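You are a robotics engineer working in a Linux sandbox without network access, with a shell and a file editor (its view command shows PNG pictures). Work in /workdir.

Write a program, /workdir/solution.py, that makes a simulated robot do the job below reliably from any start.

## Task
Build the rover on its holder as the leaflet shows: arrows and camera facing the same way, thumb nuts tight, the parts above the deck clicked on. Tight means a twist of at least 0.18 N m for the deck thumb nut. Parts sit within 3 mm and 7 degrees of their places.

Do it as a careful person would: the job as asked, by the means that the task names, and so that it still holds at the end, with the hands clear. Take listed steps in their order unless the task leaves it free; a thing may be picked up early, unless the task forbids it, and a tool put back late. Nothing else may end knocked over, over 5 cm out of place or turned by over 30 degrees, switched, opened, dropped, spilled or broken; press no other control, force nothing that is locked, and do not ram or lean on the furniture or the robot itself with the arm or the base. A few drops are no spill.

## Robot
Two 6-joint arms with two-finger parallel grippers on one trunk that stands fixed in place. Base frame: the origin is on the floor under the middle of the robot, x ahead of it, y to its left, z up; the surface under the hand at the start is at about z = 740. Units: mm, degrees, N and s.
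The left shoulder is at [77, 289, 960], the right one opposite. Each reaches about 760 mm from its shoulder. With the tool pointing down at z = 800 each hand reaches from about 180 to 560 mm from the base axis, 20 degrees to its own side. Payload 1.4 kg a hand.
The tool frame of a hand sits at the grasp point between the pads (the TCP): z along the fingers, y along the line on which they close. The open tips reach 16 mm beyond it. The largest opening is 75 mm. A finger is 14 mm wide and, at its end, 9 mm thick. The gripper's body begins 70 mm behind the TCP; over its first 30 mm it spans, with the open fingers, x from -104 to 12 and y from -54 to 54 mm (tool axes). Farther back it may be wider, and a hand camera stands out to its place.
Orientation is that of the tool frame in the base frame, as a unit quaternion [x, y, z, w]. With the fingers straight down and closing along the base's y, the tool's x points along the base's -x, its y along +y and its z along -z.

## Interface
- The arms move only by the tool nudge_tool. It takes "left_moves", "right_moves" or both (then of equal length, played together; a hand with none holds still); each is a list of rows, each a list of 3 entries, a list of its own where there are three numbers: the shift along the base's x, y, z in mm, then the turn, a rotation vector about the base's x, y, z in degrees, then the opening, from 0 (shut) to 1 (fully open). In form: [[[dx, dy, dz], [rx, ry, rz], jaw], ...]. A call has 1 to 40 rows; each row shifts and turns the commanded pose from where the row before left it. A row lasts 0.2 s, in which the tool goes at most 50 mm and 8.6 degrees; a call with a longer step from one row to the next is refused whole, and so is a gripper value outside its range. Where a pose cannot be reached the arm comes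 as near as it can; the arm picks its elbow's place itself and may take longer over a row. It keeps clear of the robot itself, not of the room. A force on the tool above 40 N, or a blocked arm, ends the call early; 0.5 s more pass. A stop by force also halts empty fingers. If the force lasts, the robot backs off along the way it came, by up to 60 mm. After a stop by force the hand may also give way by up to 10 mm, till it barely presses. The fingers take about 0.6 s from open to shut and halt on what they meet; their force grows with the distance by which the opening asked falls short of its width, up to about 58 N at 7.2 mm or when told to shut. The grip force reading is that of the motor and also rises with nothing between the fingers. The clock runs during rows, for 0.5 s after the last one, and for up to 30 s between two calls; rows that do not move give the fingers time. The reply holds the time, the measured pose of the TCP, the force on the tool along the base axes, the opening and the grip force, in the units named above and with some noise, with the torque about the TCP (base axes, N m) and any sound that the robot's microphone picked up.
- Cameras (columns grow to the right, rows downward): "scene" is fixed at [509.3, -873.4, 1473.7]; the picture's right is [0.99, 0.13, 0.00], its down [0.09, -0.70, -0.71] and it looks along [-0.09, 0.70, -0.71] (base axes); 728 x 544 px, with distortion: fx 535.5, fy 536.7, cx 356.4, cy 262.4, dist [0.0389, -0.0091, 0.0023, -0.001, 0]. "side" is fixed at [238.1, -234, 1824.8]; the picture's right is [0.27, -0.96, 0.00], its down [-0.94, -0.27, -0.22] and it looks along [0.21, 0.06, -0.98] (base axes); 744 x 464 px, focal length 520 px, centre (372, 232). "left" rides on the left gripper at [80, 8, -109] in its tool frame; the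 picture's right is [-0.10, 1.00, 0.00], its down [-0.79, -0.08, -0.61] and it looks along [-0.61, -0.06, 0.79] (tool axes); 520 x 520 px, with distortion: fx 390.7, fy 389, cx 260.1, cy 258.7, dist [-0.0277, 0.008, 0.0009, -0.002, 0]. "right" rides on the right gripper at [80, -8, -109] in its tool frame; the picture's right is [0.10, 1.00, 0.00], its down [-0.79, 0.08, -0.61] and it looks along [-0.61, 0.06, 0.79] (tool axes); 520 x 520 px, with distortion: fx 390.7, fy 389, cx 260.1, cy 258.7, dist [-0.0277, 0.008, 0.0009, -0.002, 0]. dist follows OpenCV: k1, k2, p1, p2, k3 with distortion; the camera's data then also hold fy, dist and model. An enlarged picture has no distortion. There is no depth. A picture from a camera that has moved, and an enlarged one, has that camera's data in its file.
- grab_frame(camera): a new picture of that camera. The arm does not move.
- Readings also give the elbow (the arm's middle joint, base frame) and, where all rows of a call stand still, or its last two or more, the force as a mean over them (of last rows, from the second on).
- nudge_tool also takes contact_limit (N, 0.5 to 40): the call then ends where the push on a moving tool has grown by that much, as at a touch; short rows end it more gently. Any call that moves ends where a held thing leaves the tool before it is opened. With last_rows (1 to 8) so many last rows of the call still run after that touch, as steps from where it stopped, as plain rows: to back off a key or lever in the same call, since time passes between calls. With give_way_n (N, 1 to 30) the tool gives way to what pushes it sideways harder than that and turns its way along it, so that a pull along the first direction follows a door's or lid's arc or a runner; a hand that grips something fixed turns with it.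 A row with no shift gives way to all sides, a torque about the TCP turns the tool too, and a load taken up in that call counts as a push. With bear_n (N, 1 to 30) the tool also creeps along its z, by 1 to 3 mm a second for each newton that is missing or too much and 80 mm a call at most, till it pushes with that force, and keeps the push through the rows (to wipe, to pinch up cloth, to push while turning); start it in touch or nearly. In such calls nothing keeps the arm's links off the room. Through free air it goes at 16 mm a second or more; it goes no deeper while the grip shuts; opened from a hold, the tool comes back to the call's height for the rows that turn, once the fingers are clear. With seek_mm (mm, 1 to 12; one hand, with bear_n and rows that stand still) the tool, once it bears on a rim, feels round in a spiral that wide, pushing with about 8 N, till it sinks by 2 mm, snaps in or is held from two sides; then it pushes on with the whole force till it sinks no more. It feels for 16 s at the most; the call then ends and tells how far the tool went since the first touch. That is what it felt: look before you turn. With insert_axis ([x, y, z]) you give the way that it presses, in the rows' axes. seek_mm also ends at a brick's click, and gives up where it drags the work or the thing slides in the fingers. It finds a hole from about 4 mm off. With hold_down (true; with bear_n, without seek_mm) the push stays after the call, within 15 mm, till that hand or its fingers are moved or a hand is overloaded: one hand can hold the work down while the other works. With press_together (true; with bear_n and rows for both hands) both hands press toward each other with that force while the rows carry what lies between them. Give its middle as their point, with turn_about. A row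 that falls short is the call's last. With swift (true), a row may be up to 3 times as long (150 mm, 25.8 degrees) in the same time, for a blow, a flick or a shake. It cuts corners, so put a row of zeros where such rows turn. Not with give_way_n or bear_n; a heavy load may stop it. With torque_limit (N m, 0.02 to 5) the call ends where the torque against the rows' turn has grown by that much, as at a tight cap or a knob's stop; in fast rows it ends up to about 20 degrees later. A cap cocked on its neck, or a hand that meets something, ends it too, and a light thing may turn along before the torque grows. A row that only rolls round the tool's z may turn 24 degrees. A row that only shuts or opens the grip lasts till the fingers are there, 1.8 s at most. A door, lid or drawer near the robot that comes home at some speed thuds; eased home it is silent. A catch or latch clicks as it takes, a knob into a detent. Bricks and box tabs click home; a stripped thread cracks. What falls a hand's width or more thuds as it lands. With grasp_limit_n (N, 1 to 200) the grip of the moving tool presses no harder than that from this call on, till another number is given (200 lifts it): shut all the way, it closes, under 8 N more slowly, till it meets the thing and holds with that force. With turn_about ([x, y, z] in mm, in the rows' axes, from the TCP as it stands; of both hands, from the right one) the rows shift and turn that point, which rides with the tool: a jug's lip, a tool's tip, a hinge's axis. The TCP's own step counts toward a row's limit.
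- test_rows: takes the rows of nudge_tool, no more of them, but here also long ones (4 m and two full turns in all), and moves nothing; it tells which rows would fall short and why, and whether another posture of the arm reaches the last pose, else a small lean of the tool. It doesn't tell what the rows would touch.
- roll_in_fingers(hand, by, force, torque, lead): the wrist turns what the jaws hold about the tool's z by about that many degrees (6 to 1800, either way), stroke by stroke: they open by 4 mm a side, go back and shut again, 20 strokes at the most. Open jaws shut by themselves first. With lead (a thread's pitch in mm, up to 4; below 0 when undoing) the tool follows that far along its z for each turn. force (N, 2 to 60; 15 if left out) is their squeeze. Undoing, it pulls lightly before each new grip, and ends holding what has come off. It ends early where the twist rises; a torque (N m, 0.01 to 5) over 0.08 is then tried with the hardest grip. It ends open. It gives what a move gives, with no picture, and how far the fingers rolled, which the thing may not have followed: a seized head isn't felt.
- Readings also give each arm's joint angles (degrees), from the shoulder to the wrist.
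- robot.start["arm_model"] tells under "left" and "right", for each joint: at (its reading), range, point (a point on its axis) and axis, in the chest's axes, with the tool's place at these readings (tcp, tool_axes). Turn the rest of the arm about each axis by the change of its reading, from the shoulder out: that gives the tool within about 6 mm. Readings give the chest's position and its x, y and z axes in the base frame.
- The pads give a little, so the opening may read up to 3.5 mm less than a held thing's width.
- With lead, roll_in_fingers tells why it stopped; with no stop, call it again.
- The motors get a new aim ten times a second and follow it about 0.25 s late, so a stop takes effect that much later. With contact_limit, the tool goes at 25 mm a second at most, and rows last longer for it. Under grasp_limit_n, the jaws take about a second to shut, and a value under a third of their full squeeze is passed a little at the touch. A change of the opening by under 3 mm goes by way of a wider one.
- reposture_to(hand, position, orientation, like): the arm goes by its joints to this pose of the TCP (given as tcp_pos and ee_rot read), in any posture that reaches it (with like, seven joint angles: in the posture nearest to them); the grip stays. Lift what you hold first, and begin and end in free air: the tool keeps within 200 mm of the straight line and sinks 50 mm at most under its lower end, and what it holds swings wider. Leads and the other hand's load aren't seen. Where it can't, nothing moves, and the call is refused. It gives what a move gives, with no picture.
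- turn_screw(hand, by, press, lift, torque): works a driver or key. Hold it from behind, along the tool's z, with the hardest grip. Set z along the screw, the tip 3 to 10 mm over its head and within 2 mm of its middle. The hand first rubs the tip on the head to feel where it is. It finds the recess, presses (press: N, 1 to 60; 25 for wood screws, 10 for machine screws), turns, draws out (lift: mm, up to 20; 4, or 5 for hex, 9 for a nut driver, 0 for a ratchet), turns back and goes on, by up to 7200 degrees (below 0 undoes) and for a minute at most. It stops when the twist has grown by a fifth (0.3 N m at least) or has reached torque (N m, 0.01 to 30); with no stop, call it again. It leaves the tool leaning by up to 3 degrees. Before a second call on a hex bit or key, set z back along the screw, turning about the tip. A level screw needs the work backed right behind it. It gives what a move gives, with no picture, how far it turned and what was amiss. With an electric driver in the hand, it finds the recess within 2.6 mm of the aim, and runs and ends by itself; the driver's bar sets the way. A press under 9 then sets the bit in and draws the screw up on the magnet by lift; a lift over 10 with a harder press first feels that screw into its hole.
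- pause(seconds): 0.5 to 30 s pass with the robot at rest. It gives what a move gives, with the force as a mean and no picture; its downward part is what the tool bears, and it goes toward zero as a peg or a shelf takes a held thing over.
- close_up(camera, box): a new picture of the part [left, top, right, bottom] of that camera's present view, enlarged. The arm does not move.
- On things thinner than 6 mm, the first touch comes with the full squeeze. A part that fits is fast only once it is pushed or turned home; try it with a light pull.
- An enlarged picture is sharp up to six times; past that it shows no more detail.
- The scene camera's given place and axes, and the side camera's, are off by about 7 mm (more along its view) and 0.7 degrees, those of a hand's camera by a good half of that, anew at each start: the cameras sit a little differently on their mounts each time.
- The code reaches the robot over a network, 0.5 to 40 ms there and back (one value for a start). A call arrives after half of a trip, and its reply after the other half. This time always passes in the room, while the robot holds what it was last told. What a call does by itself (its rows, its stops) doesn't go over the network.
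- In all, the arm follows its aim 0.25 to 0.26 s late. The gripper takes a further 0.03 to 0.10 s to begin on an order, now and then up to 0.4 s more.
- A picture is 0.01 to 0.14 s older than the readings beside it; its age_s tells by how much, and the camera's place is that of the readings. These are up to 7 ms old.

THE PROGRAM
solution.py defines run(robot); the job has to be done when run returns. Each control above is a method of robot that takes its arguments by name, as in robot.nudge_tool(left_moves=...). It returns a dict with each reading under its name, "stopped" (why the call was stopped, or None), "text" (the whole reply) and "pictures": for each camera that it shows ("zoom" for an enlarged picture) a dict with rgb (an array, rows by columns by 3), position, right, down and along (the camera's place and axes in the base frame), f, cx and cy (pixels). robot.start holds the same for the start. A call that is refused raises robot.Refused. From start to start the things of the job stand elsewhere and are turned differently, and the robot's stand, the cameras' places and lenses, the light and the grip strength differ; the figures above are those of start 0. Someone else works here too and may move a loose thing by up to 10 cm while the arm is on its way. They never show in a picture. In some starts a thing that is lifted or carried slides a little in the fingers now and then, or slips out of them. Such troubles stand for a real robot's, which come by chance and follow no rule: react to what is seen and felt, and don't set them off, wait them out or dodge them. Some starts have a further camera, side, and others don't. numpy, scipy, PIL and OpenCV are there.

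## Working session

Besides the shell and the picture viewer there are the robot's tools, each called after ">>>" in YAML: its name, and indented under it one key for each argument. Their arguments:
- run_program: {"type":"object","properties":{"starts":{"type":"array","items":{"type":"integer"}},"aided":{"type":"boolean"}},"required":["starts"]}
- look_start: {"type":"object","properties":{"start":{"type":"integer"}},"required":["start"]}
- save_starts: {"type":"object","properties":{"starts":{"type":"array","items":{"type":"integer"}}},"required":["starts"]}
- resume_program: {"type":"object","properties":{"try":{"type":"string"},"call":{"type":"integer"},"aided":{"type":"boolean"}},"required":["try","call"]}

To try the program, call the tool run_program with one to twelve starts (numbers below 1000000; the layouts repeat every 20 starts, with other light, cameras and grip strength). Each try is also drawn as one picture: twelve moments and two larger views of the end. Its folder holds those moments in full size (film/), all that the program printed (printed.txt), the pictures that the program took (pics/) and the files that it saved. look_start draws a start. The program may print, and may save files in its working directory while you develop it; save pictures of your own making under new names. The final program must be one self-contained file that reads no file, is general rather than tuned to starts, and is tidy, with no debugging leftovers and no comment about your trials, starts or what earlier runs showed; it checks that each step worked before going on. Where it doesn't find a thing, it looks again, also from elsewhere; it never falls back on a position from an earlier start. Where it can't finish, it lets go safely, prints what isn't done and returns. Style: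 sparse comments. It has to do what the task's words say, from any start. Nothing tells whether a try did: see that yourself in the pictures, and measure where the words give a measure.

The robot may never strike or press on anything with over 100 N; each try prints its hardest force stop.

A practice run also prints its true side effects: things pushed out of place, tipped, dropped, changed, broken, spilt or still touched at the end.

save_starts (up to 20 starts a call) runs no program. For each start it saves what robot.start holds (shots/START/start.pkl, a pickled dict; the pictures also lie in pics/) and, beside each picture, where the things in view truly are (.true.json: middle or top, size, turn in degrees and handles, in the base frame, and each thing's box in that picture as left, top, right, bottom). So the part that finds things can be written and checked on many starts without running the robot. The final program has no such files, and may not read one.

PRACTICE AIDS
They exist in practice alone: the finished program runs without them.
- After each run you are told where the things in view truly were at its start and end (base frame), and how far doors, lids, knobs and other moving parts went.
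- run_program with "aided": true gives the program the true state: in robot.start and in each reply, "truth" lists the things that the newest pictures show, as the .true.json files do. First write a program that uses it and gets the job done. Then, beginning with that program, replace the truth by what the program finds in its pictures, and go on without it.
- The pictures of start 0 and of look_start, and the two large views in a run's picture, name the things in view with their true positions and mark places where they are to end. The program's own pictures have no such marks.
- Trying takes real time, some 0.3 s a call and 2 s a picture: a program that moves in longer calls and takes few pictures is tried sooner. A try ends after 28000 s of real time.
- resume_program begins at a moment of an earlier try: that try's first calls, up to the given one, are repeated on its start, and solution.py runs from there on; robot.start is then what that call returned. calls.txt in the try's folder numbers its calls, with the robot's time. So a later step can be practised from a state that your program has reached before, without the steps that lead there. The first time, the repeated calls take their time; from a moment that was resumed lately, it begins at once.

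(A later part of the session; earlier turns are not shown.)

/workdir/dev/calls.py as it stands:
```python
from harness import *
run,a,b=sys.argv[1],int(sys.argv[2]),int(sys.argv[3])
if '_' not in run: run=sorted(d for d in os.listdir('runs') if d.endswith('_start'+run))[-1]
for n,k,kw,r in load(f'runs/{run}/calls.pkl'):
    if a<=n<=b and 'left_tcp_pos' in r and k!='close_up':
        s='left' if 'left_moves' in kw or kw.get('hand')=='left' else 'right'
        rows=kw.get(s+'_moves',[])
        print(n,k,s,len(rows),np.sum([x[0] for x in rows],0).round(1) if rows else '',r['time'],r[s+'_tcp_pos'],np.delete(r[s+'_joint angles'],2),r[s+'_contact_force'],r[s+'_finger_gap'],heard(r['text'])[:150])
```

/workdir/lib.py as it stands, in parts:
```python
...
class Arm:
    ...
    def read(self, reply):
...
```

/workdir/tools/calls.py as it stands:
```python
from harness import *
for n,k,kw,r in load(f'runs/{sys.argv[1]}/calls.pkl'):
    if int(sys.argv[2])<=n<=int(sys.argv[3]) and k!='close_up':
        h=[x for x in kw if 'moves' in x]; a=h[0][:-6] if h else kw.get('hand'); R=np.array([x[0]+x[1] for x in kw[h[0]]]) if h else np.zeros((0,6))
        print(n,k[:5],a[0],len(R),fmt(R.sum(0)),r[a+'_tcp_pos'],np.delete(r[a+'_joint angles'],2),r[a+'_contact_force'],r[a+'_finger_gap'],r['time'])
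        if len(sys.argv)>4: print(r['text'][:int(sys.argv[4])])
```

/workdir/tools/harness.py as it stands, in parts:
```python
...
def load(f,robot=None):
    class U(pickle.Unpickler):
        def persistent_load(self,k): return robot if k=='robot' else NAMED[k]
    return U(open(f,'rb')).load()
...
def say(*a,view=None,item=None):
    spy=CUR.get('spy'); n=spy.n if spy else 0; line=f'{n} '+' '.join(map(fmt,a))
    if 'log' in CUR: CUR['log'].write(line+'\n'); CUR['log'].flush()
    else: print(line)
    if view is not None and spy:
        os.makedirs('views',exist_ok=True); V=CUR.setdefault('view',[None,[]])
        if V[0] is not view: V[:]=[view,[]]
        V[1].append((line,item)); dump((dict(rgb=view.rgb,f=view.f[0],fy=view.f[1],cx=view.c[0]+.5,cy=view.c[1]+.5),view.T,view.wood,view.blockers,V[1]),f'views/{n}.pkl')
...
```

>>> run_program:
  starts: [186,197,180,191,192,183,187]

```text
start 186: the program crashed; ended at 3148 s after 1451 calls; force stops 1, the hardest at 42 N; side effects: rv chassis tipped; rv chassis on the floor; rv pod0 on the floor; rv pod1 on the floor; rv deck on the floor; rv nut2 is still touched; picture: runs/039_start186/film.png
truly, at the start (base frame, mm): wheel drive middle [569.0, 315.0, 762.0], turned -75.0 degrees; wheel drive middle [540.0, 116.0, 765.0], turned 104.0 degrees; wheel drive middle [643.0, -48.0, 762.0], turned -171.0 degrees; battery pack middle [422.0, 293.0, 752.0], turned 64.0 degrees; deck spacer middle [371.0, 96.0, 760.0], turned -118.0 degrees; deck spacer middle [399.0, 224.0, 760.0], turned -133.0 degrees; deck spacer middle [332.0, -4.0, 760.0], turned 5.0 degrees; rover deck middle [442.0, -445.0, 754.0], turned -99.0 degrees; deck thumb nut middle [339.0, -146.0, 747.0], turned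 -81.0 degrees; deck thumb nut middle [387.0, 146.0, 747.0], turned 136.0 degrees; deck thumb nut middle [383.0, -66.0, 747.0], turned 126.0 degrees; driver board middle [600.0, -180.0, 749.0], turned -41.0 degrees; camera mast middle [672.0, -187.0, 787.0], turned 90.0 degrees; mast camera middle [603.0, -492.0, 763.0], turned -147.0 degrees; stop button middle [612.0, -369.0, 755.0], turned 171.0 degrees; rover chassis middle [450.0, -180.0, 793.0], turned -90.0 degrees
truly, at the end (base frame, mm): wheel drive middle [371.0, -119.0, 22.0], turned 163.0 degrees; wheel drive middle [204.0, -218.0, 22.0], turned -175.0 degrees; wheel drive middle [519.0, -232.0, 776.0], turned -39.0 degrees; battery pack middle [198.0, -56.0, 114.0], turned -98.0 degrees; deck spacer middle [239.0, 14.0, 86.0], turned -13.0 degrees; deck spacer middle [219.0, -135.0, 88.0], turned 125.0 degrees; deck spacer middle [136.0, -46.0, 179.0], turned 83.0 degrees; rover deck middle [172.0, -51.0, 96.0], turned 82.0 degrees; deck thumb nut middle [217.0, 17.0, 63.0], turned 94.0 degrees; deck thumb nut middle [192.0, -132.0, 61.0], turned -8.0 degrees; deck thumb nut middle [114.0, -43.0, 155.0], turned -150.0 degrees; driver board middle [368.0, -621.0, 749.0], turned 0.0 degrees; camera mast middle [689.0, -187.0, 787.0], turned 64.0 degrees; mast camera middle [603.0, -492.0, 763.0], turned -147.0 degrees; stop button middle [612.0, -369.0, 755.0], turned 171.0 degrees; servo driver box middle [444.0, 740.0, 748.0], turned -15.0 degrees
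Interrupted: a thumb nut lies where no hand can take it
Interrupted: a thumb nut lies where no hand can take it
calls 1451 cpu 500
rss 527
dev budget

start 197: the program ran to its end; ended at 1673 s after 743 calls; force stops 0; side effects: none; picture: runs/039_start197/film.png
truly, at the start (base frame, mm): wheel drive middle [445.0, 327.0, 762.0], turned -22.0 degrees; wheel drive middle [642.0, 135.0, 771.0], turned 17.0 degrees; wheel drive middle [441.0, 224.0, 762.0], turned 0.0 degrees; battery pack middle [496.0, 32.0, 752.0], turned 167.0 degrees; deck spacer middle [370.0, 254.0, 760.0], turned -145.0 degrees; deck spacer middle [415.0, 107.0, 760.0], turned 9.0 degrees; deck spacer middle [305.0, 65.0, 760.0], turned 19.0 degrees; rover deck middle [420.0, -430.0, 754.0], turned -92.0 degrees; deck thumb nut middle [428.0, -29.0, 747.0], turned -167.0 degrees; deck thumb nut middle [365.0, 87.0, 747.0], turned -124.0 degrees; deck thumb nut middle [639.0, -35.0, 747.0], turned -109.0 degrees; driver board middle [606.0, -320.0, 749.0], turned 13.0 degrees; camera mast middle [432.0, -588.0, 787.0], turned -8.0 degrees; mast camera middle [657.0, -446.0, 763.0], turned 34.0 degrees; stop button middle [496.0, -588.0, 755.0], turned -177.0 degrees; servo driver box middle [444.0, 790.0, 748.0], turned -15.0 degrees
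truly, at the end (base frame, mm): wheel drive middle [404.0, -58.0, 782.0], turned 120.0 degrees; wheel drive middle [541.0, -122.0, 782.0], turned 0.0 degrees; wheel drive middle [417.0, -209.0, 782.0], turned -120.0 degrees; battery pack middle [450.0, -130.0, 782.0], turned -90.0 degrees; deck spacer middle [498.0, -55.0, 790.0], turned 4.0 degrees; deck spacer middle [497.0, -205.0, 790.0], turned -56.0 degrees; deck spacer middle [367.0, -130.0, 790.0], turned -57.0 degrees; rover deck middle [450.0, -130.0, 823.0], turned -90.0 degrees; deck thumb nut middle [367.0, -129.0, 822.0], turned -171.0 degrees; deck thumb nut middle [497.0, -205.0, 822.0], turned 169.0 degrees; deck thumb nut middle [498.0, -55.0, 822.0], turned -63.0 degrees; driver board middle [506.0, -130.0, 828.0], turned 90.0 degrees; camera mast middle [450.0, -130.0, 863.0], turned 0.0 degrees; mast camera middle [449.0, -130.0, 923.0], turned -90.0 degrees; stop button middle [432.0, -180.0, 831.0], turned -85.0 degrees; rover chassis middle [450.0, -130.0, 793.0], turned -90.0 degrees
The rover is built.
calls 743 cpu 100
rss 370

start 180: the program ran to its end; ended at 1779 s after 808 calls; force stops 0; side effects: none; picture: runs/039_start180/film.png
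truly, at the start (base frame, mm): wheel drive middle [602.0, -36.0, 762.0], turned 57.0 degrees; wheel drive middle [769.0, 126.0, 762.0], turned 153.0 degrees; wheel drive middle [491.0, 265.0, 762.0], turned -90.0 degrees; battery pack middle [438.0, 43.0, 752.0], turned 3.0 degrees; deck spacer middle [351.0, 229.0, 760.0], turned -176.0 degrees; deck spacer middle [403.0, 236.0, 760.0], turned -6.0 degrees; deck spacer middle [315.0, -41.0, 760.0], turned -93.0 degrees; rover deck middle [420.0, -382.0, 754.0], turned -90.0 degrees; deck thumb nut middle [424.0, 120.0, 747.0], turned -153.0 degrees; deck thumb nut middle [628.0, 153.0, 747.0], turned -157.0 degrees; deck thumb nut middle [356.0, 163.0, 747.0], turned 174.0 degrees; driver board middle [381.0, -216.0, 749.0], turned -120.0 degrees; camera mast middle [581.0, -304.0, 787.0], turned 101.0 degrees; mast camera middle [601.0, -439.0, 763.0], turned 86.0 degrees; stop button middle [536.0, -548.0, 755.0], turned -112.0 degrees; rover chassis middle [450.0, -130.0, 793.0], turned -90.0 degrees
truly, at the end (base frame, mm): wheel drive middle [541.0, -122.0, 782.0], turned 0.0 degrees; wheel drive middle [418.0, -209.0, 782.0], turned -120.0 degrees; wheel drive middle [404.0, -59.0, 782.0], turned 120.0 degrees; battery pack middle [450.0, -130.0, 782.0], turned 90.0 degrees; deck spacer middle [498.0, -55.0, 790.0], turned 165.0 degrees; deck spacer middle [497.0, -205.0, 790.0], turned -40.0 degrees; deck spacer middle [367.0, -129.0, 790.0], turned -159.0 degrees; rover deck middle [450.0, -130.0, 823.0], turned -90.0 degrees; deck thumb nut middle [498.0, -205.0, 822.0], turned -127.0 degrees; deck thumb nut middle [498.0, -55.0, 822.0], turned 149.0 degrees; deck thumb nut middle [367.0, -130.0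, 822.0], turned 104.0 degrees; driver board middle [506.0, -131.0, 828.0], turned 89.0 degrees; camera mast middle [450.0, -130.0, 863.0], turned -90.0 degrees; mast camera middle [449.0, -130.0, 923.0], turned -89.0 degrees; stop button middle [431.0, -180.0, 831.0], turned -177.0 degrees; rover chassis middle [450.0, -130.0, 793.0], turned -90.0 degrees
The rover is built.
calls 808 cpu 99
rss 375

start 191: the program ran to its end; ended at 1775 s after 825 calls; force stops 0; side effects: none; picture: runs/039_start191/film.png
truly, at the start (base frame, mm): wheel drive middle [421.0, 324.0, 762.0], turned 13.0 degrees; wheel drive middle [668.0, 193.0, 762.0], turned -1.0 degrees; wheel drive middle [506.0, 79.0, 762.0], turned -51.0 degrees; battery pack middle [352.0, 228.0, 752.0], turned 5.0 degrees; deck spacer middle [351.0, 144.0, 760.0], turned -30.0 degrees; deck spacer middle [422.0, 23.0, 760.0], turned -113.0 degrees; deck spacer middle [533.0, 209.0, 760.0], turned -71.0 degrees; rover deck middle [435.0, -394.0, 754.0], turned -100.0 degrees; deck thumb nut middle [398.0, 170.0, 747.0], turned 55.0 degrees; deck thumb nut middle [361.0, -3.0, 747.0], turned 33.0 degrees; deck thumb nut middle [534.0, 285.0, 747.0], turned -35.0 degrees; driver board middle [354.0, -163.0, 749.0], turned -162.0 degrees; camera mast middle [699.0, -430.0, 787.0], turned -115.0 degrees; mast camera middle [633.0, -166.0, 763.0], turned -34.0 degrees; stop button middle [640.0, -229.0, 755.0], turned -17.0 degrees; rover chassis middle [450.0, -130.0, 793.0], turned -90.0 degrees
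truly, at the end (base frame, mm): wheel drive middle [417.0, -208.0, 782.0], turned -120.0 degrees; wheel drive middle [541.0, -121.0, 782.0], turned 0.0 degrees; wheel drive middle [404.0, -58.0, 782.0], turned 120.0 degrees; battery pack middle [450.0, -129.0, 782.0], turned -90.0 degrees; deck spacer middle [497.0, -205.0, 790.0], turned -67.0 degrees; deck spacer middle [367.0, -129.0, 790.0], turned 25.0 degrees; deck spacer middle [499.0, -54.0, 790.0], turned -175.0 degrees; rover deck middle [450.0, -129.0, 823.0], turned -90.0 degrees; deck thumb nut middle [497.0, -205.0, 822.0], turned 15.0 degrees; deck thumb nut middle [367.0, -129.0, 822.0], turned 57.0 degrees; deck thumb nut middle [498.0, -54.0, 822.0], turned -120.0 degrees; driver board middle [506.0, -129.0, 828.0], turned -91.0 degrees; camera mast middle [450.0, -129.0, 863.0], turned 90.0 degrees; mast camera middle [449.0, -129.0, 923.0], turned -89.0 degrees; stop button middle [431.0, -179.0, 831.0], turned -179.0 degrees; rover chassis middle [450.0, -129.0, 793.0], turned -90.0 degrees
The rover is built.
calls 825 cpu 110
rss 354

start 192: the program ran to its end; ended at 1996 s after 933 calls; force stops 0; side effects: none; picture: runs/039_start192/film.png
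truly, at the start (base frame, mm): wheel drive middle [450.0, 226.0, 762.0], turned -8.0 degrees; wheel drive middle [599.0, 141.0, 772.0], turned -176.0 degrees; wheel drive middle [605.0, 56.0, 772.0], turned -176.0 degrees; battery pack middle [471.0, 89.0, 752.0], turned -180.0 degrees; deck spacer middle [585.0, -229.0, 760.0], turned -5.0 degrees; deck spacer middle [682.0, 169.0, 760.0], turned 132.0 degrees; deck spacer middle [534.0, 50.0, 760.0], turned 155.0 degrees; rover deck middle [487.0, -378.0, 754.0], turned -10.0 degrees; deck thumb nut middle [397.0, 45.0, 747.0], turned -26.0 degrees; deck thumb nut middle [407.0, 305.0, 747.0], turned -142.0 degrees; deck thumb nut middle [334.0, 113.0, 747.0], turned -151.0 degrees; driver board middle [569.0, -81.0, 749.0], turned 26.0 degrees; camera mast middle [351.0, -537.0, 787.0], turned 27.0 degrees; mast camera middle [710.0, -394.0, 763.0], turned -53.0 degrees; stop button middle [455.0, -596.0, 755.0], turned -128.0 degrees; wheel rest middle [611.0, 150.0, 750.0], turned -86.0 degrees
truly, at the end (base frame, mm): wheel drive middle [418.0, -208.0, 782.0], turned -120.0 degrees; wheel drive middle [404.0, -58.0, 782.0], turned 119.0 degrees; wheel drive middle [541.0, -122.0, 782.0], turned 0.0 degrees; battery pack middle [450.0, -129.0, 782.0], turned -90.0 degrees; deck spacer middle [367.0, -129.0, 790.0], turned 106.0 degrees; deck spacer middle [498.0, -55.0, 790.0], turned -52.0 degrees; deck spacer middle [497.0, -206.0, 790.0], turned 94.0 degrees; rover deck middle [450.0, -130.0, 823.0], turned -91.0 degrees; deck thumb nut middle [367.0, -129.0, 822.0], turned -68.0 degrees; deck thumb nut middle [498.0, -54.0, 822.0], turned -71.0 degrees; deck thumb nut middle [497.0, -205.0, 822.0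], turned -7.0 degrees; driver board middle [506.0, -130.0, 828.0], turned 89.0 degrees; camera mast middle [450.0, -130.0, 863.0], turned 89.0 degrees; mast camera middle [449.0, -130.0, 923.0], turned -90.0 degrees; stop button middle [431.0, -180.0, 831.0], turned 94.0 degrees; rover chassis middle [450.0, -130.0, 793.0], turned -90.0 degrees
The rover is built.
calls 933 cpu 131
rss 387

start 183: the program ran to its end; ended at 2023 s after 980 calls; force stops 0; side effects: none; picture: runs/039_start183/film.png
truly, at the start (base frame, mm): wheel drive middle [545.0, 186.0, 766.0], turned 142.0 degrees; wheel drive middle [478.0, 14.0, 762.0], turned -6.0 degrees; wheel drive middle [589.0, -274.0, 762.0], turned 166.0 degrees; battery pack middle [311.0, -84.0, 752.0], turned -180.0 degrees; deck spacer middle [275.0, -10.0, 760.0], turned 62.0 degrees; deck spacer middle [690.0, 64.0, 760.0], turned 51.0 degrees; deck spacer middle [356.0, 36.0, 760.0], turned 67.0 degrees; rover deck middle [386.0, -483.0, 754.0], turned -87.0 degrees; deck thumb nut middle [346.0, 127.0, 747.0], turned -115.0 degrees; deck thumb nut middle [277.0, 151.0, 747.0], turned 131.0 degrees; deck thumb nut middle [522.0, 266.0, 747.0], turned 4.0 degrees; driver board middle [567.0, -363.0, 749.0], turned -127.0 degrees; camera mast middle [541.0, -556.0, 787.0], turned 178.0 degrees; mast camera middle [486.0, -717.0, 763.0], turned 138.0 degrees; stop button middle [735.0, -569.0, 755.0], turned -7.0 degrees; servo driver box middle [394.0, 690.0, 748.0], turned -15.0 degrees
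truly, at the end (base frame, mm): wheel drive middle [353.0, -159.0, 782.0], turned 120.0 degrees; wheel drive middle [490.0, -223.0, 782.0], turned 0.0 degrees; wheel drive middle [367.0, -310.0, 782.0], turned -120.0 degrees; battery pack middle [399.0, -230.0, 782.0], turned 90.0 degrees; deck spacer middle [317.0, -230.0, 790.0], turned 23.0 degrees; deck spacer middle [447.0, -155.0, 790.0], turned -158.0 degrees; deck spacer middle [448.0, -305.0, 790.0], turned -23.0 degrees; rover deck middle [400.0, -230.0, 823.0], turned -90.0 degrees; deck thumb nut middle [447.0, -306.0, 822.0], turned 160.0 degrees; deck thumb nut middle [317.0, -230.0, 822.0], turned -85.0 degrees; deck thumb nut middle [448.0, -155.0, 822.0], turned -72.0 degrees; driver board middle [456.0, -230.0, 828.0], turned -90.0 degrees; camera mast middle [400.0, -230.0, 863.0], turned 0.0 degrees; mast camera middle [400.0, -230.0, 923.0], turned -89.0 degrees; stop button middle [382.0, -280.0, 831.0], turned 3.0 degrees; rover chassis middle [400.0, -230.0, 793.0], turned -90.0 degrees
The rover is built.
calls 980 cpu 130
rss 393

start 187: the program ran to its end; ended at 1829 s after 843 calls; force stops 0; side effects: none; picture: runs/039_start187/film.png
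truly, at the start (base frame, mm): wheel drive middle [638.0, 328.0, 762.0], turned -131.0 degrees; wheel drive middle [504.0, 151.0, 762.0], turned 146.0 degrees; wheel drive middle [759.0, 128.0, 762.0], turned -91.0 degrees; battery pack middle [452.0, 40.0, 752.0], turned -24.0 degrees; deck spacer middle [419.0, 320.0, 760.0], turned -102.0 degrees; deck spacer middle [354.0, 275.0, 760.0], turned -46.0 degrees; deck spacer middle [408.0, 150.0, 760.0], turned 97.0 degrees; rover deck middle [406.0, -397.0, 754.0], turned -88.0 degrees; deck thumb nut middle [533.0, 21.0, 747.0], turned -48.0 degrees; deck thumb nut middle [353.0, 179.0, 747.0], turned -105.0 degrees; deck thumb nut middle [527.0, 278.0, 747.0], turned 174.0 degrees; driver board middle [580.0, -331.0, 749.0], turned -83.0 degrees; camera mast middle [485.0, -591.0, 787.0], turned -149.0 degrees; mast camera middle [649.0, -63.0, 763.0], turned -116.0 degrees; stop button middle [641.0, -479.0, 755.0], turned -33.0 degrees; rover chassis middle [450.0, -130.0, 793.0], turned -90.0 degrees
truly, at the end (base frame, mm): wheel drive middle [417.0, -208.0, 782.0], turned -120.0 degrees; wheel drive middle [404.0, -58.0, 782.0], turned 119.0 degrees; wheel drive middle [541.0, -122.0, 782.0], turned -1.0 degrees; deck spacer middle [498.0, -54.0, 790.0], turned -65.0 degrees; deck spacer middle [368.0, -129.0, 790.0], turned -53.0 degrees; deck spacer middle [497.0, -205.0, 790.0], turned -35.0 degrees; rover deck middle [449.0, -130.0, 823.0], turned -90.0 degrees; deck thumb nut middle [498.0, -54.0, 822.0], turned 30.0 degrees; deck thumb nut middle [367.0, -129.0, 822.0], turned -170.0 degrees; deck thumb nut middle [497.0, -205.0, 822.0], turned 167.0 degrees; driver board middle [505.0, -130.0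, 828.0], turned 89.0 degrees; camera mast middle [449.0, -130.0, 863.0], turned -90.0 degrees; mast camera middle [449.0, -130.0, 923.0], turned -90.0 degrees; stop button middle [431.0, -180.0, 831.0], turned -177.0 degrees; rover chassis middle [450.0, -129.0, 793.0], turned -90.0 degrees
The rover is built.
calls 843 cpu 102
rss 358
```

```bash
cd /workdir; python3 tools/digest.py 039_start186 | cut -c1-260
```

```text
##### 039_start186
?
61 t140 aside nut r:gg C-2 hv
79 t172 aside nut l:ggg C-2 hv
98 t206 aside board r:g
106 t226 aside board r:gg
113 t237 aside board r:g
118 t247 drag board r:
128 t268 aside board r:ggg C-1 hv
146 t300 battery l sN c1.1 8/8:gg C-1 hv
163 t329 battery r s0 c0.6 8/8:gg C-1 hvh!
183 t367 drive r s1 c1.5 35/0:ggggg
197 t389 drive l s1 c1.7 31/22:gg C-1 hvh!
216 t421 drive l sN c1.9 5/4:gggg C-1 hv
236 t456 drive r s0 c1.1 27/8:gg C-1 hvrrh!
257 t494 drive r sN c4.6 33/33:gg C-0 hv
273 t519 drive r s2 c1.0 4/15:gggg
285 t534 drive r s2 c1.5 4/15:ggg<stopped in row 1 (right hand> C-1 hvh!
306 t562 spacer r s0 c0.2 1/0:ggg C-2 hvvvvvh!
330 t608 spacer r s1 c0.2 1/0:gg C-2 hvvvvrrrrvp7vhvvvvrrrrvp6p6vhvvvvrrrrvp5p8vhvvvvrrrrvp8vhvvvvrrrrrrrrvvh!p6p8p8p10p7p8p7p9vhv
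460 t818 spacer r s1 c0.2 0/0:gg C-1 hvvvvvh!
481 t852 spacer l sN c0.5 1/0:gg C-2 hv
499 t880 spacer r s2 c0.2 0/0:gggg C-2 hvvvrvvh! I
532 t934 deck r s0 c0.3 0/0:gg C-1 hvvh!
552 t971 nut r s0 c0.4 1/0:gg C-2 hvvvrrrp1oooooooooTtttttttt
635 t1231 nut r s1 c0.4 0/0:gg C-2 hvvvp0oooooooTttttoTttttoTttttttttttt
729 t1491 nut r s2 c1.6 15/15:ggg
738 t1505 nut r s2 c1.6 17/15:gggg C-1 hvvvrrrrp9vhvvvrrp4vhhhhv
794 t1614 nut r s2 c0.9 8/8: LOST ?????????????????????????????????????????????????????
935 t1885 nut r s2 c5.5 15/15:
941 t1905 nut r s2 c6.0 15/15: LOST ????????
974 t1970 nut r s2 c5.5 15/15:
980 t1990 nut r s2 c6.2 15/15:
984 t2001 nut r s2 c7.0 15/15:
991 t2024 drag nut l: LOST ?????????? FAILED 
1023 t2103 aside drive r:
1027 t2111 drag drive r:
1035 t2130 drag drive r:
1043 t2147 drag drive r:
1052 t2166 drag drive r:
1057 t2181 drag drive r:
1065 t2198 drag drive r: LOST  NOT(SEATED)  NOT(SEATED)  FAILED ??????
1110 t2311 aside nut r:gg C-2 hv
1127 t2356 aside nut r: gone(wheel) g
1132 t2371 aside nut l: LOST 
1141 t2407 nut r s0 c0.4 0/0: LOST ??
1147 t2420 nut l sN c9.3 10/8: LOST ? gone(thumb) ???? gone(wheel) ???
1179 t2506 nut l sN c6.9 7/8: LOST ???
1188 t2532 nut r sN c8.7 11/0: LOST ??? gone(thumb) ?????????????????????????
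1269 t2731 nut l sN c9.1 49/22:
1275 t2754 nut r sN c9.0 38/22: LOST ????????????
1309 t2832 nut l sN c7.8 27/30:g
1317 t2856 nut r sN c9.1 12/15:
1321 t2880 nut r sN c8.3 33/38:
1325 t2892 nut r sN c8.7 37/22:
1334 t2926 drag nut l:
1343 t2944 nut r s0 c0.6 7/8:
1349 t2960 nut r s0 c0.6 9/8:ggg C-2 hhhhhh<stopped in row 13 (right han>v
1378 t3010 nut r s0 c0.4 0/0:
1382 t3019 nut r sN c7.0 4/0: LOST ?
1386 t3031 nut r sN c6.5 11/8:
1388 t3038 nut r s0 c0.4 2/0:ggg C-2 hhhhv<heard: thud, thud, thud>
1412 t3074 nut r s1 c0.4 0/0: LOST ? gone(wheel)  gone(spacer)  gone(wheel) ? gone(thumb) ?????????
```

View /workdir/runs/039_start186/film.png

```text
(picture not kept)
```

```bash
cd /workdir; awk '$1>=735 && $1<=800' runs/039_start186/say.txt | cut -c1-200; ./py dev/calls.py 186 755 795 | cut -c1-220
```

```text
735 at grasp [-5.2 0.0 -3.5 0.2 -0.9 0.1] 1.00 0.98 5.13
737 at grasp [12.7 0.0 8.0 0.1 1.6 -0.2] 0.98 0.99 5.06
738 == thumb nut [391.0 160.1 752.6] right seat 2 1.57 16.52 15.00 1504.60 False
741 refit thumb nut [1.0 1.5 -0.9 0.5 0.1 -0.0] 1.00 0.97 1.00
743 at grasp [-0.4 -3.3 7.7 0.5 -1.3 0.2] 0.96 0.98 5.32
745 at grasp [-2.2 -0.5 -1.2 0.2 -0.2 -0.2] 0.95 0.99 5.14
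747 at grasp [-2.7 -0.6 -1.9 0.2 -0.2 -0.0] 0.93 0.99 5.20
749 at grasp [-1.1 0.4 -2.3 0.1 -0.3 -0.2] 0.96 0.98 5.73
751 closed -1.40
754 hold [-2.5 -0.1 -2.5 -0.1 0.2 0.0] 1.00 0.97 0.96
754 base [1.0 1.8 3.6 -0.3 -0.2 -0.6] 0.73 0.46
755    at [1.7 2.6 8.1 0.1 -0.5 0.1]
755 gauge 0.93 [-0.4 0.6 -0.7]
756    at [-0.2 -1.5 25.9 0.0 -0.1 0.1]
757    at [-1.0 -2.0 9.5 0.2 0.2 -0.4]
758    rub [-1.5 -1.0 9.8] [-0.9 0.0 9.5]
759    rub [-1.7 -2.4 9.1] [1.4 0.0 9.5]
760    rub [-2.5 -1.6 8.3] [-1.9 0.0 9.5]
761    rub [-1.6 -1.4 9.6] [2.4 0.0 9.5]
762 started [-1.3 -0.8 9.3] 32
764 pull 9.21
767    at [1.9 1.1 37.2 -0.1 0.5 0.0]
770 hold [-2.4 -0.1 -2.5 -0.0 0.2 0.0] 1.00 0.97 0.96
770 base [0.9 1.7 3.8 -0.3 -0.2 -0.7] 0.70 0.46
771    at [1.7 1.0 8.1 -0.7 -0.4 0.2]
771 gauge 0.90 [-0.4 0.6 -0.7]
772    at [2.0 0.2 24.7 -0.6 -0.2 0.3]
773    at [1.1 1.0 7.4 -0.2 -0.4 -0.2]
774    rub [0.1 0.4 7.3] [0.7 -0.6 7.4]
775    rub [-0.4 0.9 6.4] [-1.0 1.0 7.4]
776 started [1.2 -2.9 5.7] 32
778 pull 3.62
781    at [2.2 -7.6 24.9 1.3 -0.2 -0.4]
784 hold [-1.3 -0.3 -3.6 -0.3 -0.6 0.1] 0.79 0.99 0.96
786 hold [-1.3 -0.3 -3.6 -0.3 -0.7 0.1] 0.79 0.98 0.96
788 hold [-1.3 -0.3 -3.6 -0.3 -0.7 0.1] 0.78 0.98 0.96
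790 hold [-1.5 0.3 -4.1 0.8 -0.3 -0.2] 0.71 0.97 0.96
791    at [-4.5 -0.2 55.9 -0.5 -2.3 0.5]
794 == thumb nut [475.5 31.8 747.2] right seat 2 0.90 7.50 7.50 1614.00 False
796 refit thumb nut [17.1 -8.6 0.0 0.0 0.0 0.3] 0.13 0.14 1.00
796 search 0.12 0.33 1.00
796 LOST thumb nut [475.5 31.8 747.2]
799 hunt thumb nut
755 nudge_tool right 10 [ -6.5  -3.7 -52.4] 1527.2 [499.3, -101.5, 846.7] [ 23.6  46.5  68.7  60.5  73.3 -96.6] [0.2, 0.1, 7.6] 26.1 
756 nudge_tool right 7 [ 9.2  2.6 56.1] 1529.1 [497.5, -103.4, 866.5] [ 23.6  45.1  66.7  64.   73.7 -96.5] [-0.5, -0.6, -1.5] 26.1 
757 nudge_tool right 10 [ -5.2  -0.6 -55.4] 1531.6 [500.4, -101.6, 847.0] [ 23.7  47.5  66.9  61.9  73.6 -95.9] [0.5, -0.5, 5.3] 26.1 
758 nudge_tool right 7 [-5.   4.6 18.2] 1533.6 [499.1, -98.9, 848.6] [ 24.   47.   67.3  61.7  73.6 -95.9] [3.8, 0.9, 4.0] 26.1 
759 nudge_tool right 7 [  6.4  -9.7 -13.5] 1535.5 [500.5, -102.5, 846.8] [ 23.7  48.2  65.6  63.2  74.  -96.1] [-1.8, 0.1, 3.2] 26.1 
760 nudge_tool right 7 [-7.  15.4 -4.7] 1537.4 [498.3, -98.8, 846.6] [ 24.1  47.1  67.7  61.4  73.6 -96.1] [-3.3, -2.9, 3.2] 26.1 
761 nudge_tool right 7 [  5.7 -15.8  20.1] 1539.4 [500.8, -102.0, 848.3] [ 23.7  48.3  64.9  63.8  73.9 -96. ] [3.3, 1.7, 2.4] 26.1 
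762 nudge_tool right 34 [ -9.1  17.9 -17.5] 1546.8 [493.7, -89.5, 845.8] [ 25.4  51.6  59.7  71.7 102.1 113.8] [-3.0, -1.9, 2.9] 26.1 
763 nudge_tool right 2 [ 5.4  2.4 18.9] 1547.7 [493.8, -89.0, 847.3] [ 25.4  51.4  59.6  71.8 102.2 113.7] [-1.4, -0.4, -0.5] 26.1 
764 nudge_tool right 6 [ 4.2  2.4 26.1] 1549.4 [494.5, -88.0, 858.2] [ 25.5  50.8  58.3  73.3 102.2 113.7] [-0.5, 0.5, -1.4] 26.1 
765 nudge_tool right 2 [ -3.5  -0.9 -13.7] 1550.3 [495.1, -87.8, 857.4] [ 25.5  50.9  58.2  73.1 102.2 113.7] [2.2, 0.8, 0.2] 26.1 
766 nudge_tool right 2 [ 0.6  0.2 -0.8] 1551.3 [494.9, -87.7, 857.2] [ 25.5  50.9  58.3  73.1 102.2 113.7] [1.0, 1.1, -0.1] 26.1 
767 nudge_tool right 6 [ 2.4  1.4 28. ] 1553.0 [496.3, -86.8, 876.3] [ 25.6  50.5  54.7  76.6 102.2 113.7] [1.3, 0.4, 0.3] 26.1 
768 reposture_to right 0  1553.7 [496.5, -87.0, 876.3] [ 25.5  50.5  54.7  76.6 102.2 113.7] [1.7, 0.8, -1.1] 26.1 
769 nudge_tool right 35 [  6.6 -14.9 -10.4] 1561.3 [501.8, -100.4, 867.7] [ 23.7  47.4  62.3  67.   73.7 -97.2] [4.0, 1.7, 0.4] 26.1 
771 nudge_tool right 10 [-10.3  -6.2 -51.3] 1564.0 [498.8, -102.4, 847.1] [ 23.9  46.1  69.4  60.   74.3 -96.4] [2.3, 0.3, 8.0] 26.1 
772 nudge_tool right 7 [ 6.3  9.  56.3] 1565.9 [499.2, -101.4, 865.8] [ 23.9  45.5  66.2  63.9  74.1 -96.3] [-0.4, -0.2, -0.8] 26.1 
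773 nudge_tool right 9 [ -5.   -1.1 -55.4] 1568.2 [502.2, -98.3, 845.4] [ 24.   47.6  67.   61.   73.7 -95.8] [3.6, 1.0, 8.2] 26.1 
774 nudge_tool right 7 [ 0.7 -8.8 15.4] 1570.2 [501.9, -100.5, 846.5] [ 23.8  47.6  66.9  61.5  73.8 -96.3] [2.9, 2.7, 1.3] 26.1 
775 nudge_tool right 7 [ -1.7  11.1 -11.7] 1572.1 [500.4, -97.3, 844.9] [ 24.2  47.7  67.   61.3  73.7 -96. ] [-4.7, -3.1, 1.7] 26.1 
776 nudge_tool right 35 [-5.5  7.1 -3.9] 1582.1 [496.6, -88.9, 843.4] [ 25.3  50.3  62.6  68.1 102.3 113.2] [-3.0, -2.2, 4.2] 26.0 
777 nudge_tool right 2 [ 8.   1.3 19. ] 1583.0 [497.6, -88.8, 845.1] [ 25.3  50.4  62.   68.5 102.4 113.1] [0.8, 0.3, 1.2] 26.0 
778 nudge_tool right 6 [ 5.4  2.1 26.5] 1584.8 [496.4, -90.6, 850.3] [ 25.3  50.   61.5  69.8 102.6 113.1] [-5.0, -3.9, -7.6] 26.0 
779 nudge_tool right 2 [ -5.6  -3.8 -19.6] 1585.7 [496.6, -90.4, 849.0] [ 25.3  50.2  61.3  69.8 102.6 113.1] [-1.4, -1.3, -4.0] 26.0 
780 nudge_tool right 2 [ 0.2  0.2 -1.3] 1586.6 [497.0, -89.7, 848.9] [ 25.3  50.3  61.2  69.7 102.7 113.1] [0.1, -0.1, -1.6] 26.0 
781 nudge_tool right 7 [ 4.6 -0.9 38.2] 1588.5 [498.3, -96.8, 864.6] [ 25.   49.8  58.5  73.4 103.9 113.3] [-2.0, -1.7, -6.7] 26.0 
782 reposture_to right 0  1589.3 [498.2, -96.4, 864.7] [ 25.   49.8  58.5  73.4 103.9 113.4] [-2.1, -3.0, -6.6] 26.0 
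783 nudge_tool right 35 [  2.8 -10.  -12.2] 1596.8 [486.4, -109.0, 853.0] [ 23.4  48.5  63.5  69.3  73.3 -96.5] [2.1, 0.9, -5.4] 26.0 
785 nudge_tool right 7 [2.6 3.4 4.2] 1598.9 [488.6, -106.3, 853.1] [ 23.7  48.4  63.7  68.3  73.7 -96.4] [4.5, 0.7, -3.7] 26.0 
787 nudge_tool right 7 [5.  2.7 9.2] 1601.0 [488.7, -106.5, 853.6] [ 23.8  48.2  63.8  68.2  73.8 -96.4] [2.2, -0.3, -4.8] 26.0 
789 nudge_tool right 21 [ -49.7  124.2 -111.6] 1606.1 [465.1, 25.6, 829.8] [39.7 54.5 58.8 47.9 91.  -6.4] [-3.6, 0.3, 16.7] 26.2 
791 nudge_tool right 16 [  0.6  -4.6 -38.8] 1610.0 [463.5, 30.1, 817.8] [39.4 54.5 61.8 43.9 88.8 -5.9] [-8.0, -0.3, 24.9] 26.9 
792 nudge_tool right 2 [ 0.9  6.  79.5] 1610.9 [463.2, 30.4, 824.9] [39.5 53.8 61.4 44.8 89.1 -5.9] [0.2, 2.3, 3.7] 26.9 
793 nudge_tool right 1 [0. 0. 0.] 1611.8 [458.4, 35.1, 825.8] [39.9 53.7 61.4 45.1 88.1 -5.4] [1.1, 2.1, 3.6] 44.3 
794 nudge_tool right 8 [-1.7  7.5 66.3] 1614.0 [460.3, 36.2, 869.5] [39.9 52.  54.5 53.1 88.3 -5.4] [-1.4, -0.3, -1.8] 44.3 
795 nudge_tool right 21 [  4.6  -4.3 -69.2] 1619.0 [465.9, 40.2, 826.1] [37.1 62.5 44.2 69.2 95.8 97.2] [-1.6, 0.3, 0.7] 54.2 
```

```bash
cd /workdir; cat > dev/pulls.py <<'E'
import sys,re,glob,os
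sys.path[:0]=['/workdir','/workdir/tools']
from harness import *
for run in sorted(glob.glob('/workdir/runs/03[6-9]_start*')+glob.glob('/workdir/runs/04*_start*')):
    if not os.path.exists(run+'/calls.pkl'): continue
    calls={c[0]:c for c in load(run+'/calls.pkl')}
    L=open(run+'/say.txt').read().split('\n'); kind=None; out=[]
    for i,l in enumerate(L):
        w=l.split()
        if len(w)>2 and w[1]=='==': kind=w[3] if w[2] in('thumb','deck','wheel','stop','driver') else w[2]; arm='left' if ' left ' in l else 'right'
        if len(w)>2 and w[1]=='pull':
            p=L[i-1].split(); st=p[4].strip(']') if p[1]=='started' else '-'
            f=calls[int(w[0])][3][arm+'_contact_force'][2]
            nxt=L[i+1].split()[1] if len(L[i+1].split())>1 else ''
            out.append(f"{kind[:3] if st=='-' else 'z'+st}:{float(w[2]):.1f}/{f:.0f}{'*' if nxt=='regrip' else ''}")
    print(os.path.basename(run)[:3],run.split('start')[1],' '.join(out))
E
./py dev/pulls.py | cut -c1-330
```

```text
036 120 z3.2:0.0/-8* z5.5:5.8/-1 z4.2:0.4/-8* z5.9:8.0/-0 z7.3:1.5/-7* but:0.1/-7 boa:-0.1/-7 mas:0.3/-6 cam:-0.4/-4
036 121 z4.4:0.2/-8* z3.9:0.8/-6* z5.6:7.6/-1 z6.6:8.0/0 z8.6:8.1/-0 z8.2:8.5/-0 z8.1:16.7/-1 z8.6:6.0/-2 z9.2:19.1/1 z8.5:8.2/1 z9.4:6.9/-1 z10.0:7.5/-1 z5.5:0.3/-3* but:0.9/-7 boa:7.9/-2 boa:0.5/-7 mas:0.7/-9 cam:-0.0/-5
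036 122 z3.9:0.1/-8* z5.3:7.4/-2 z7.4:6.0/-2 z4.8:0.5/-6* z5.0:7.0/-1 z7.2:12.1/0 z8.5:8.6/-1 z7.2:14.2/0 z9.8:8.2/-1 z6.4:7.6/-1 z7.1:7.2/0 z5.7:0.1/-8* but:0.4/-8 boa:0.3/-8 mas:0.8/-8 cam:-0.2/-5
036 124 z5.4:6.7/-2 z4.3:0.4/-6* z7.1:8.9/-0 z6.6:0.3/-3* z8.2:9.5/-0 z6.0:1.6/-4* but:0.5/-8 boa:5.4/-1 boa:13.3/-2 boa:5.6/-2 boa:5.7/-1 boa:8.6/-2 boa:0.1/-6 mas:1.1/-3 cam:6.1/-0 mas:7.7/-1 mas:0.7/-6
036 125 z2.8:0.4/-5* z3.3:0.4/-6* z4.6:0.3/-7* but:0.7/-6 boa:0.1/-6 mas:-0.0/-9 cam:8.8/-2 cam:7.8/-2 cam:9.5/-0 cam:8.4/-2 cam:9.1/-2 cam:3.0/-2
036 128 z4.9:7.6/-1 z3.0:0.7/-8* z1.8:0.1/-6* z5.8:9.6/-2 z1.6:0.0/-7* but:0.2/-6 boa:8.7/-2 boa:0.0/-7 mas:0.9/-8 cam:8.4/-2 cam:7.5/-2 cam:0.5/-8
036 129 z3.2:0.2/-8* z6.4:7.3/-2 z4.3:0.3/-6* z5.6:7.5/-0 z9.0:8.5/-2 z8.1:8.2/-2 z9.4:5.6/-1 z7.4:7.0/2 z5.1:0.8/-6* but:1.3/-6 boa:0.3/-7 mas:0.7/-9 cam:-0.4/-4
036 134 z4.7:0.7/-7* z6.1:8.7/-0 z4.9:0.3/-7* z6.8:6.9/-2 z7.0:6.2/-1 z7.7:6.5/-2 z7.6:6.0/-1 z7.5:7.4/-1 z5.2:7.3/-2 z7.4:6.8/-2 z4.9:6.7/-2 z7.2:6.3/-2 z4.9:-0.0/-5* but:0.2/-6 boa:6.3/-2 boa:7.8/-2 boa:-0.1/-8 mas:-0.3/-9 cam:10.7/-1 cam:-0.1/-8
036 135 z2.4:7.9/-1 z4.0:0.8/-8* z1.7:0.3/-6* z1.5:0.5/-6* but:1.1/-6 boa:8.3/-1 boa:8.4/-2 boa:8.3/-1 boa:7.9/-2 boa:8.3/-2 boa:0.0/-8 mas:0.4/-8 cam:7.8/-1 cam:8.0/-3 cam:8.3/-2 cam:8.1/-2 cam:8.3/-1 cam:6.8/-2 cam:7.2/-2 cam:7.8/-2 cam:7.3/-2 cam:-0.5/-10
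036 136 
037 143 z4.7:6.7/-2 z4.7:6.8/-2 z4.4:7.1/-2 z4.4:7.9/-0 z4.6:8.6/-0 z4.6:6.4/-2 z4.8:6.8/-1 z4.5:6.3/-1 z2.1:0.4/-7* z4.6:6.9/-2 z1.9:0.9/-9* z4.5:5.8/-2 z5.5:5.5/-2 z5.3:6.3/-2 z5.0:6.5/-2 z5.1:6.0/-2 z4.9:7.4/-2 z5.0:6.5/-2 z5.0:6.7/-1 z2.2:0.7/-6*
037 146 z2.7:7.2/-1 z0.5:1.1/-7* z5.2:7.7/-2 z1.8:7.6/-2 z2.4:1.1/-7*
037 147 z2.8:0.5/-6* z2.2:0.8/-6* z4.8:7.2/-1 z5.1:6.7/-0 z4.5:6.2/-2 z1.9:0.4/-2*
037 150 z3.0:0.5/-7* z3.1:0.5/-8*
037 151 z1.9:0.4/-9* z2.3:-0.7/-7* z5.2:0.2/-3*
037 152 z2.5:8.0/-1 z2.0:-0.4/-10* z3.4:8.2/-1 z3.6:7.1/-2 z3.6:7.8/-2 z3.4:7.1/-1 z3.7:5.8/-1 z2.1:-0.3/-6* z5.4:12.1/-1 z5.7:6.2/0 z5.8:11.2/-1 z5.9:10.3/-1 z2.2:8.5/-1 z6.1:15.5/1 z4.9:6.8/-1 z6.7:6.3/0 z6.2:6.1/-0 z3.3:-0.4/-8*
037 153 z3.8:-0.1/-7* z3.1:-0.2/-7* z5.0:0.2/-6*
037 157 z4.8:6.5/-2 z5.1:7.3/-2 z4.9:7.8/-2 z2.2:0.5/-6* z4.9:6.1/-2 z4.7:6.0/-1 z4.8:7.7/-2 z2.0:0.9/-7* z5.2:8.2/-1 z4.4:7.2/-0 z4.7:14.2/-2 z4.7:8.8/-0 z4.7:9.2/-1 z5.0:8.1/-1 z5.4:9.0/-0 z4.7:13.2/-0 z4.6:7.8/-1 z2.7:0.5/-8*
037 158 z3.2:0.8/-8* z5.2:6.8/-2 z5.4:7.2/-1 z2.3:0.6/-6* z3.3:0.3/-6*
037 159 z5.7:9.0/-2 z2.4:0.5/-8* z2.5:0.3/-7* z5.1:5.7/0 z5.5:6.5/-0 z5.3:6.4/-1 z6.0:6.3/-1 z5.2:7.2/-1 z6.0:7.5/-1 z4.9:7.0/-1 z6.0:7.7/-1 z5.6:8.1/-0 z3.0:0.1/-3*
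038 163 z6.2:1.1/-9* z6.6:0.6/-7* z6.5:0.4/-6*
038 166 spa:7.3/-2 spa:7.6/-1 z6.4:0.8/-8* z6.4:0.8/-6*
038 170 spa:6.6/-2 spa:9.0/-1 spa:7.4/-1 spa:7.7/-2 spa:7.1/-2 spa:8.3/-0 spa:6.9/-2 z7.1:0.5/-8* z6.1:0.3/-6* z6.2:1.2/-6*
038 172 spa:5.0/-1 spa:8.0/-2 spa:8.4/-1 spa:8.0/-1 spa:8.5/-2 spa:8.5/-1 z6.5:0.6/-7* z6.2:0.5/-6* z6.1:0.8/-8*
038 177 spa:7.9/-2 spa:7.9/-2 spa:8.0/-0 spa:7.4/-1 spa:7.4/-1 spa:10.3/-2 z6.3:0.4/-8* z5.7:-0.0/-6*
039 180 z6.0:0.6/-8* z5.6:2.2/-6* z5.2:-0.8/-4*
039 183 spa:6.6/-2 spa:6.6/-2 spa:6.5/-1 spa:8.2/-2 spa:7.7/-2 spa:8.2/-2 spa:7.8/-1 spa:7.0/-1 spa:7.7/-1 spa:6.7/-1 spa:7.3/-2 spa:8.3/-1 spa:6.7/-2 spa:7.6/-1 spa:6.9/-2 spa:8.5/-1 spa:6.6/-1 spa:7.4/-1 spa:6.5/-2 spa:7.3/-2 spa:6.8/-2 spa:7.8/-1 spa:8.4/-2 z6.4:1.5/-8* z6.2:0.7/-8* z6.3:0.3/-8*
039 186 spa:7.4/-1 spa:5.9/-2 spa:5.9/-2 spa:5.4/-1 spa:7.8/-2 spa:7.5/-1 spa:6.2/-2 spa:7.8/-2 spa:8.0/-0 spa:9.7/-2 spa:6.5/-1 spa:8.2/-2 spa:7.4/-3 spa:8.9/-2 z6.9:1.5/-9* z7.0:0.5/-6* z9.3:9.2/-1 z5.7:3.6/-8
039 187 z7.0:0.5/-7* z6.6:0.9/-7* z6.4:-0.2/-4*
039 191 z6.1:-0.2/-6* z6.3:-0.2/-6* z7.0:0.1/-3*
039 192 spa:7.2/-1 spa:7.9/-1 spa:9.7/0 spa:10.5/-0 spa:9.1/-1 spa:7.8/-2 spa:11.7/-1 spa:11.2/-1 z6.0:0.7/-9* z6.7:0.4/-6* z5.9:-0.5/-2*
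039 197 z6.7:0.0/-6* z6.4:0.1/-6* z5.8:-0.0/-2*
```

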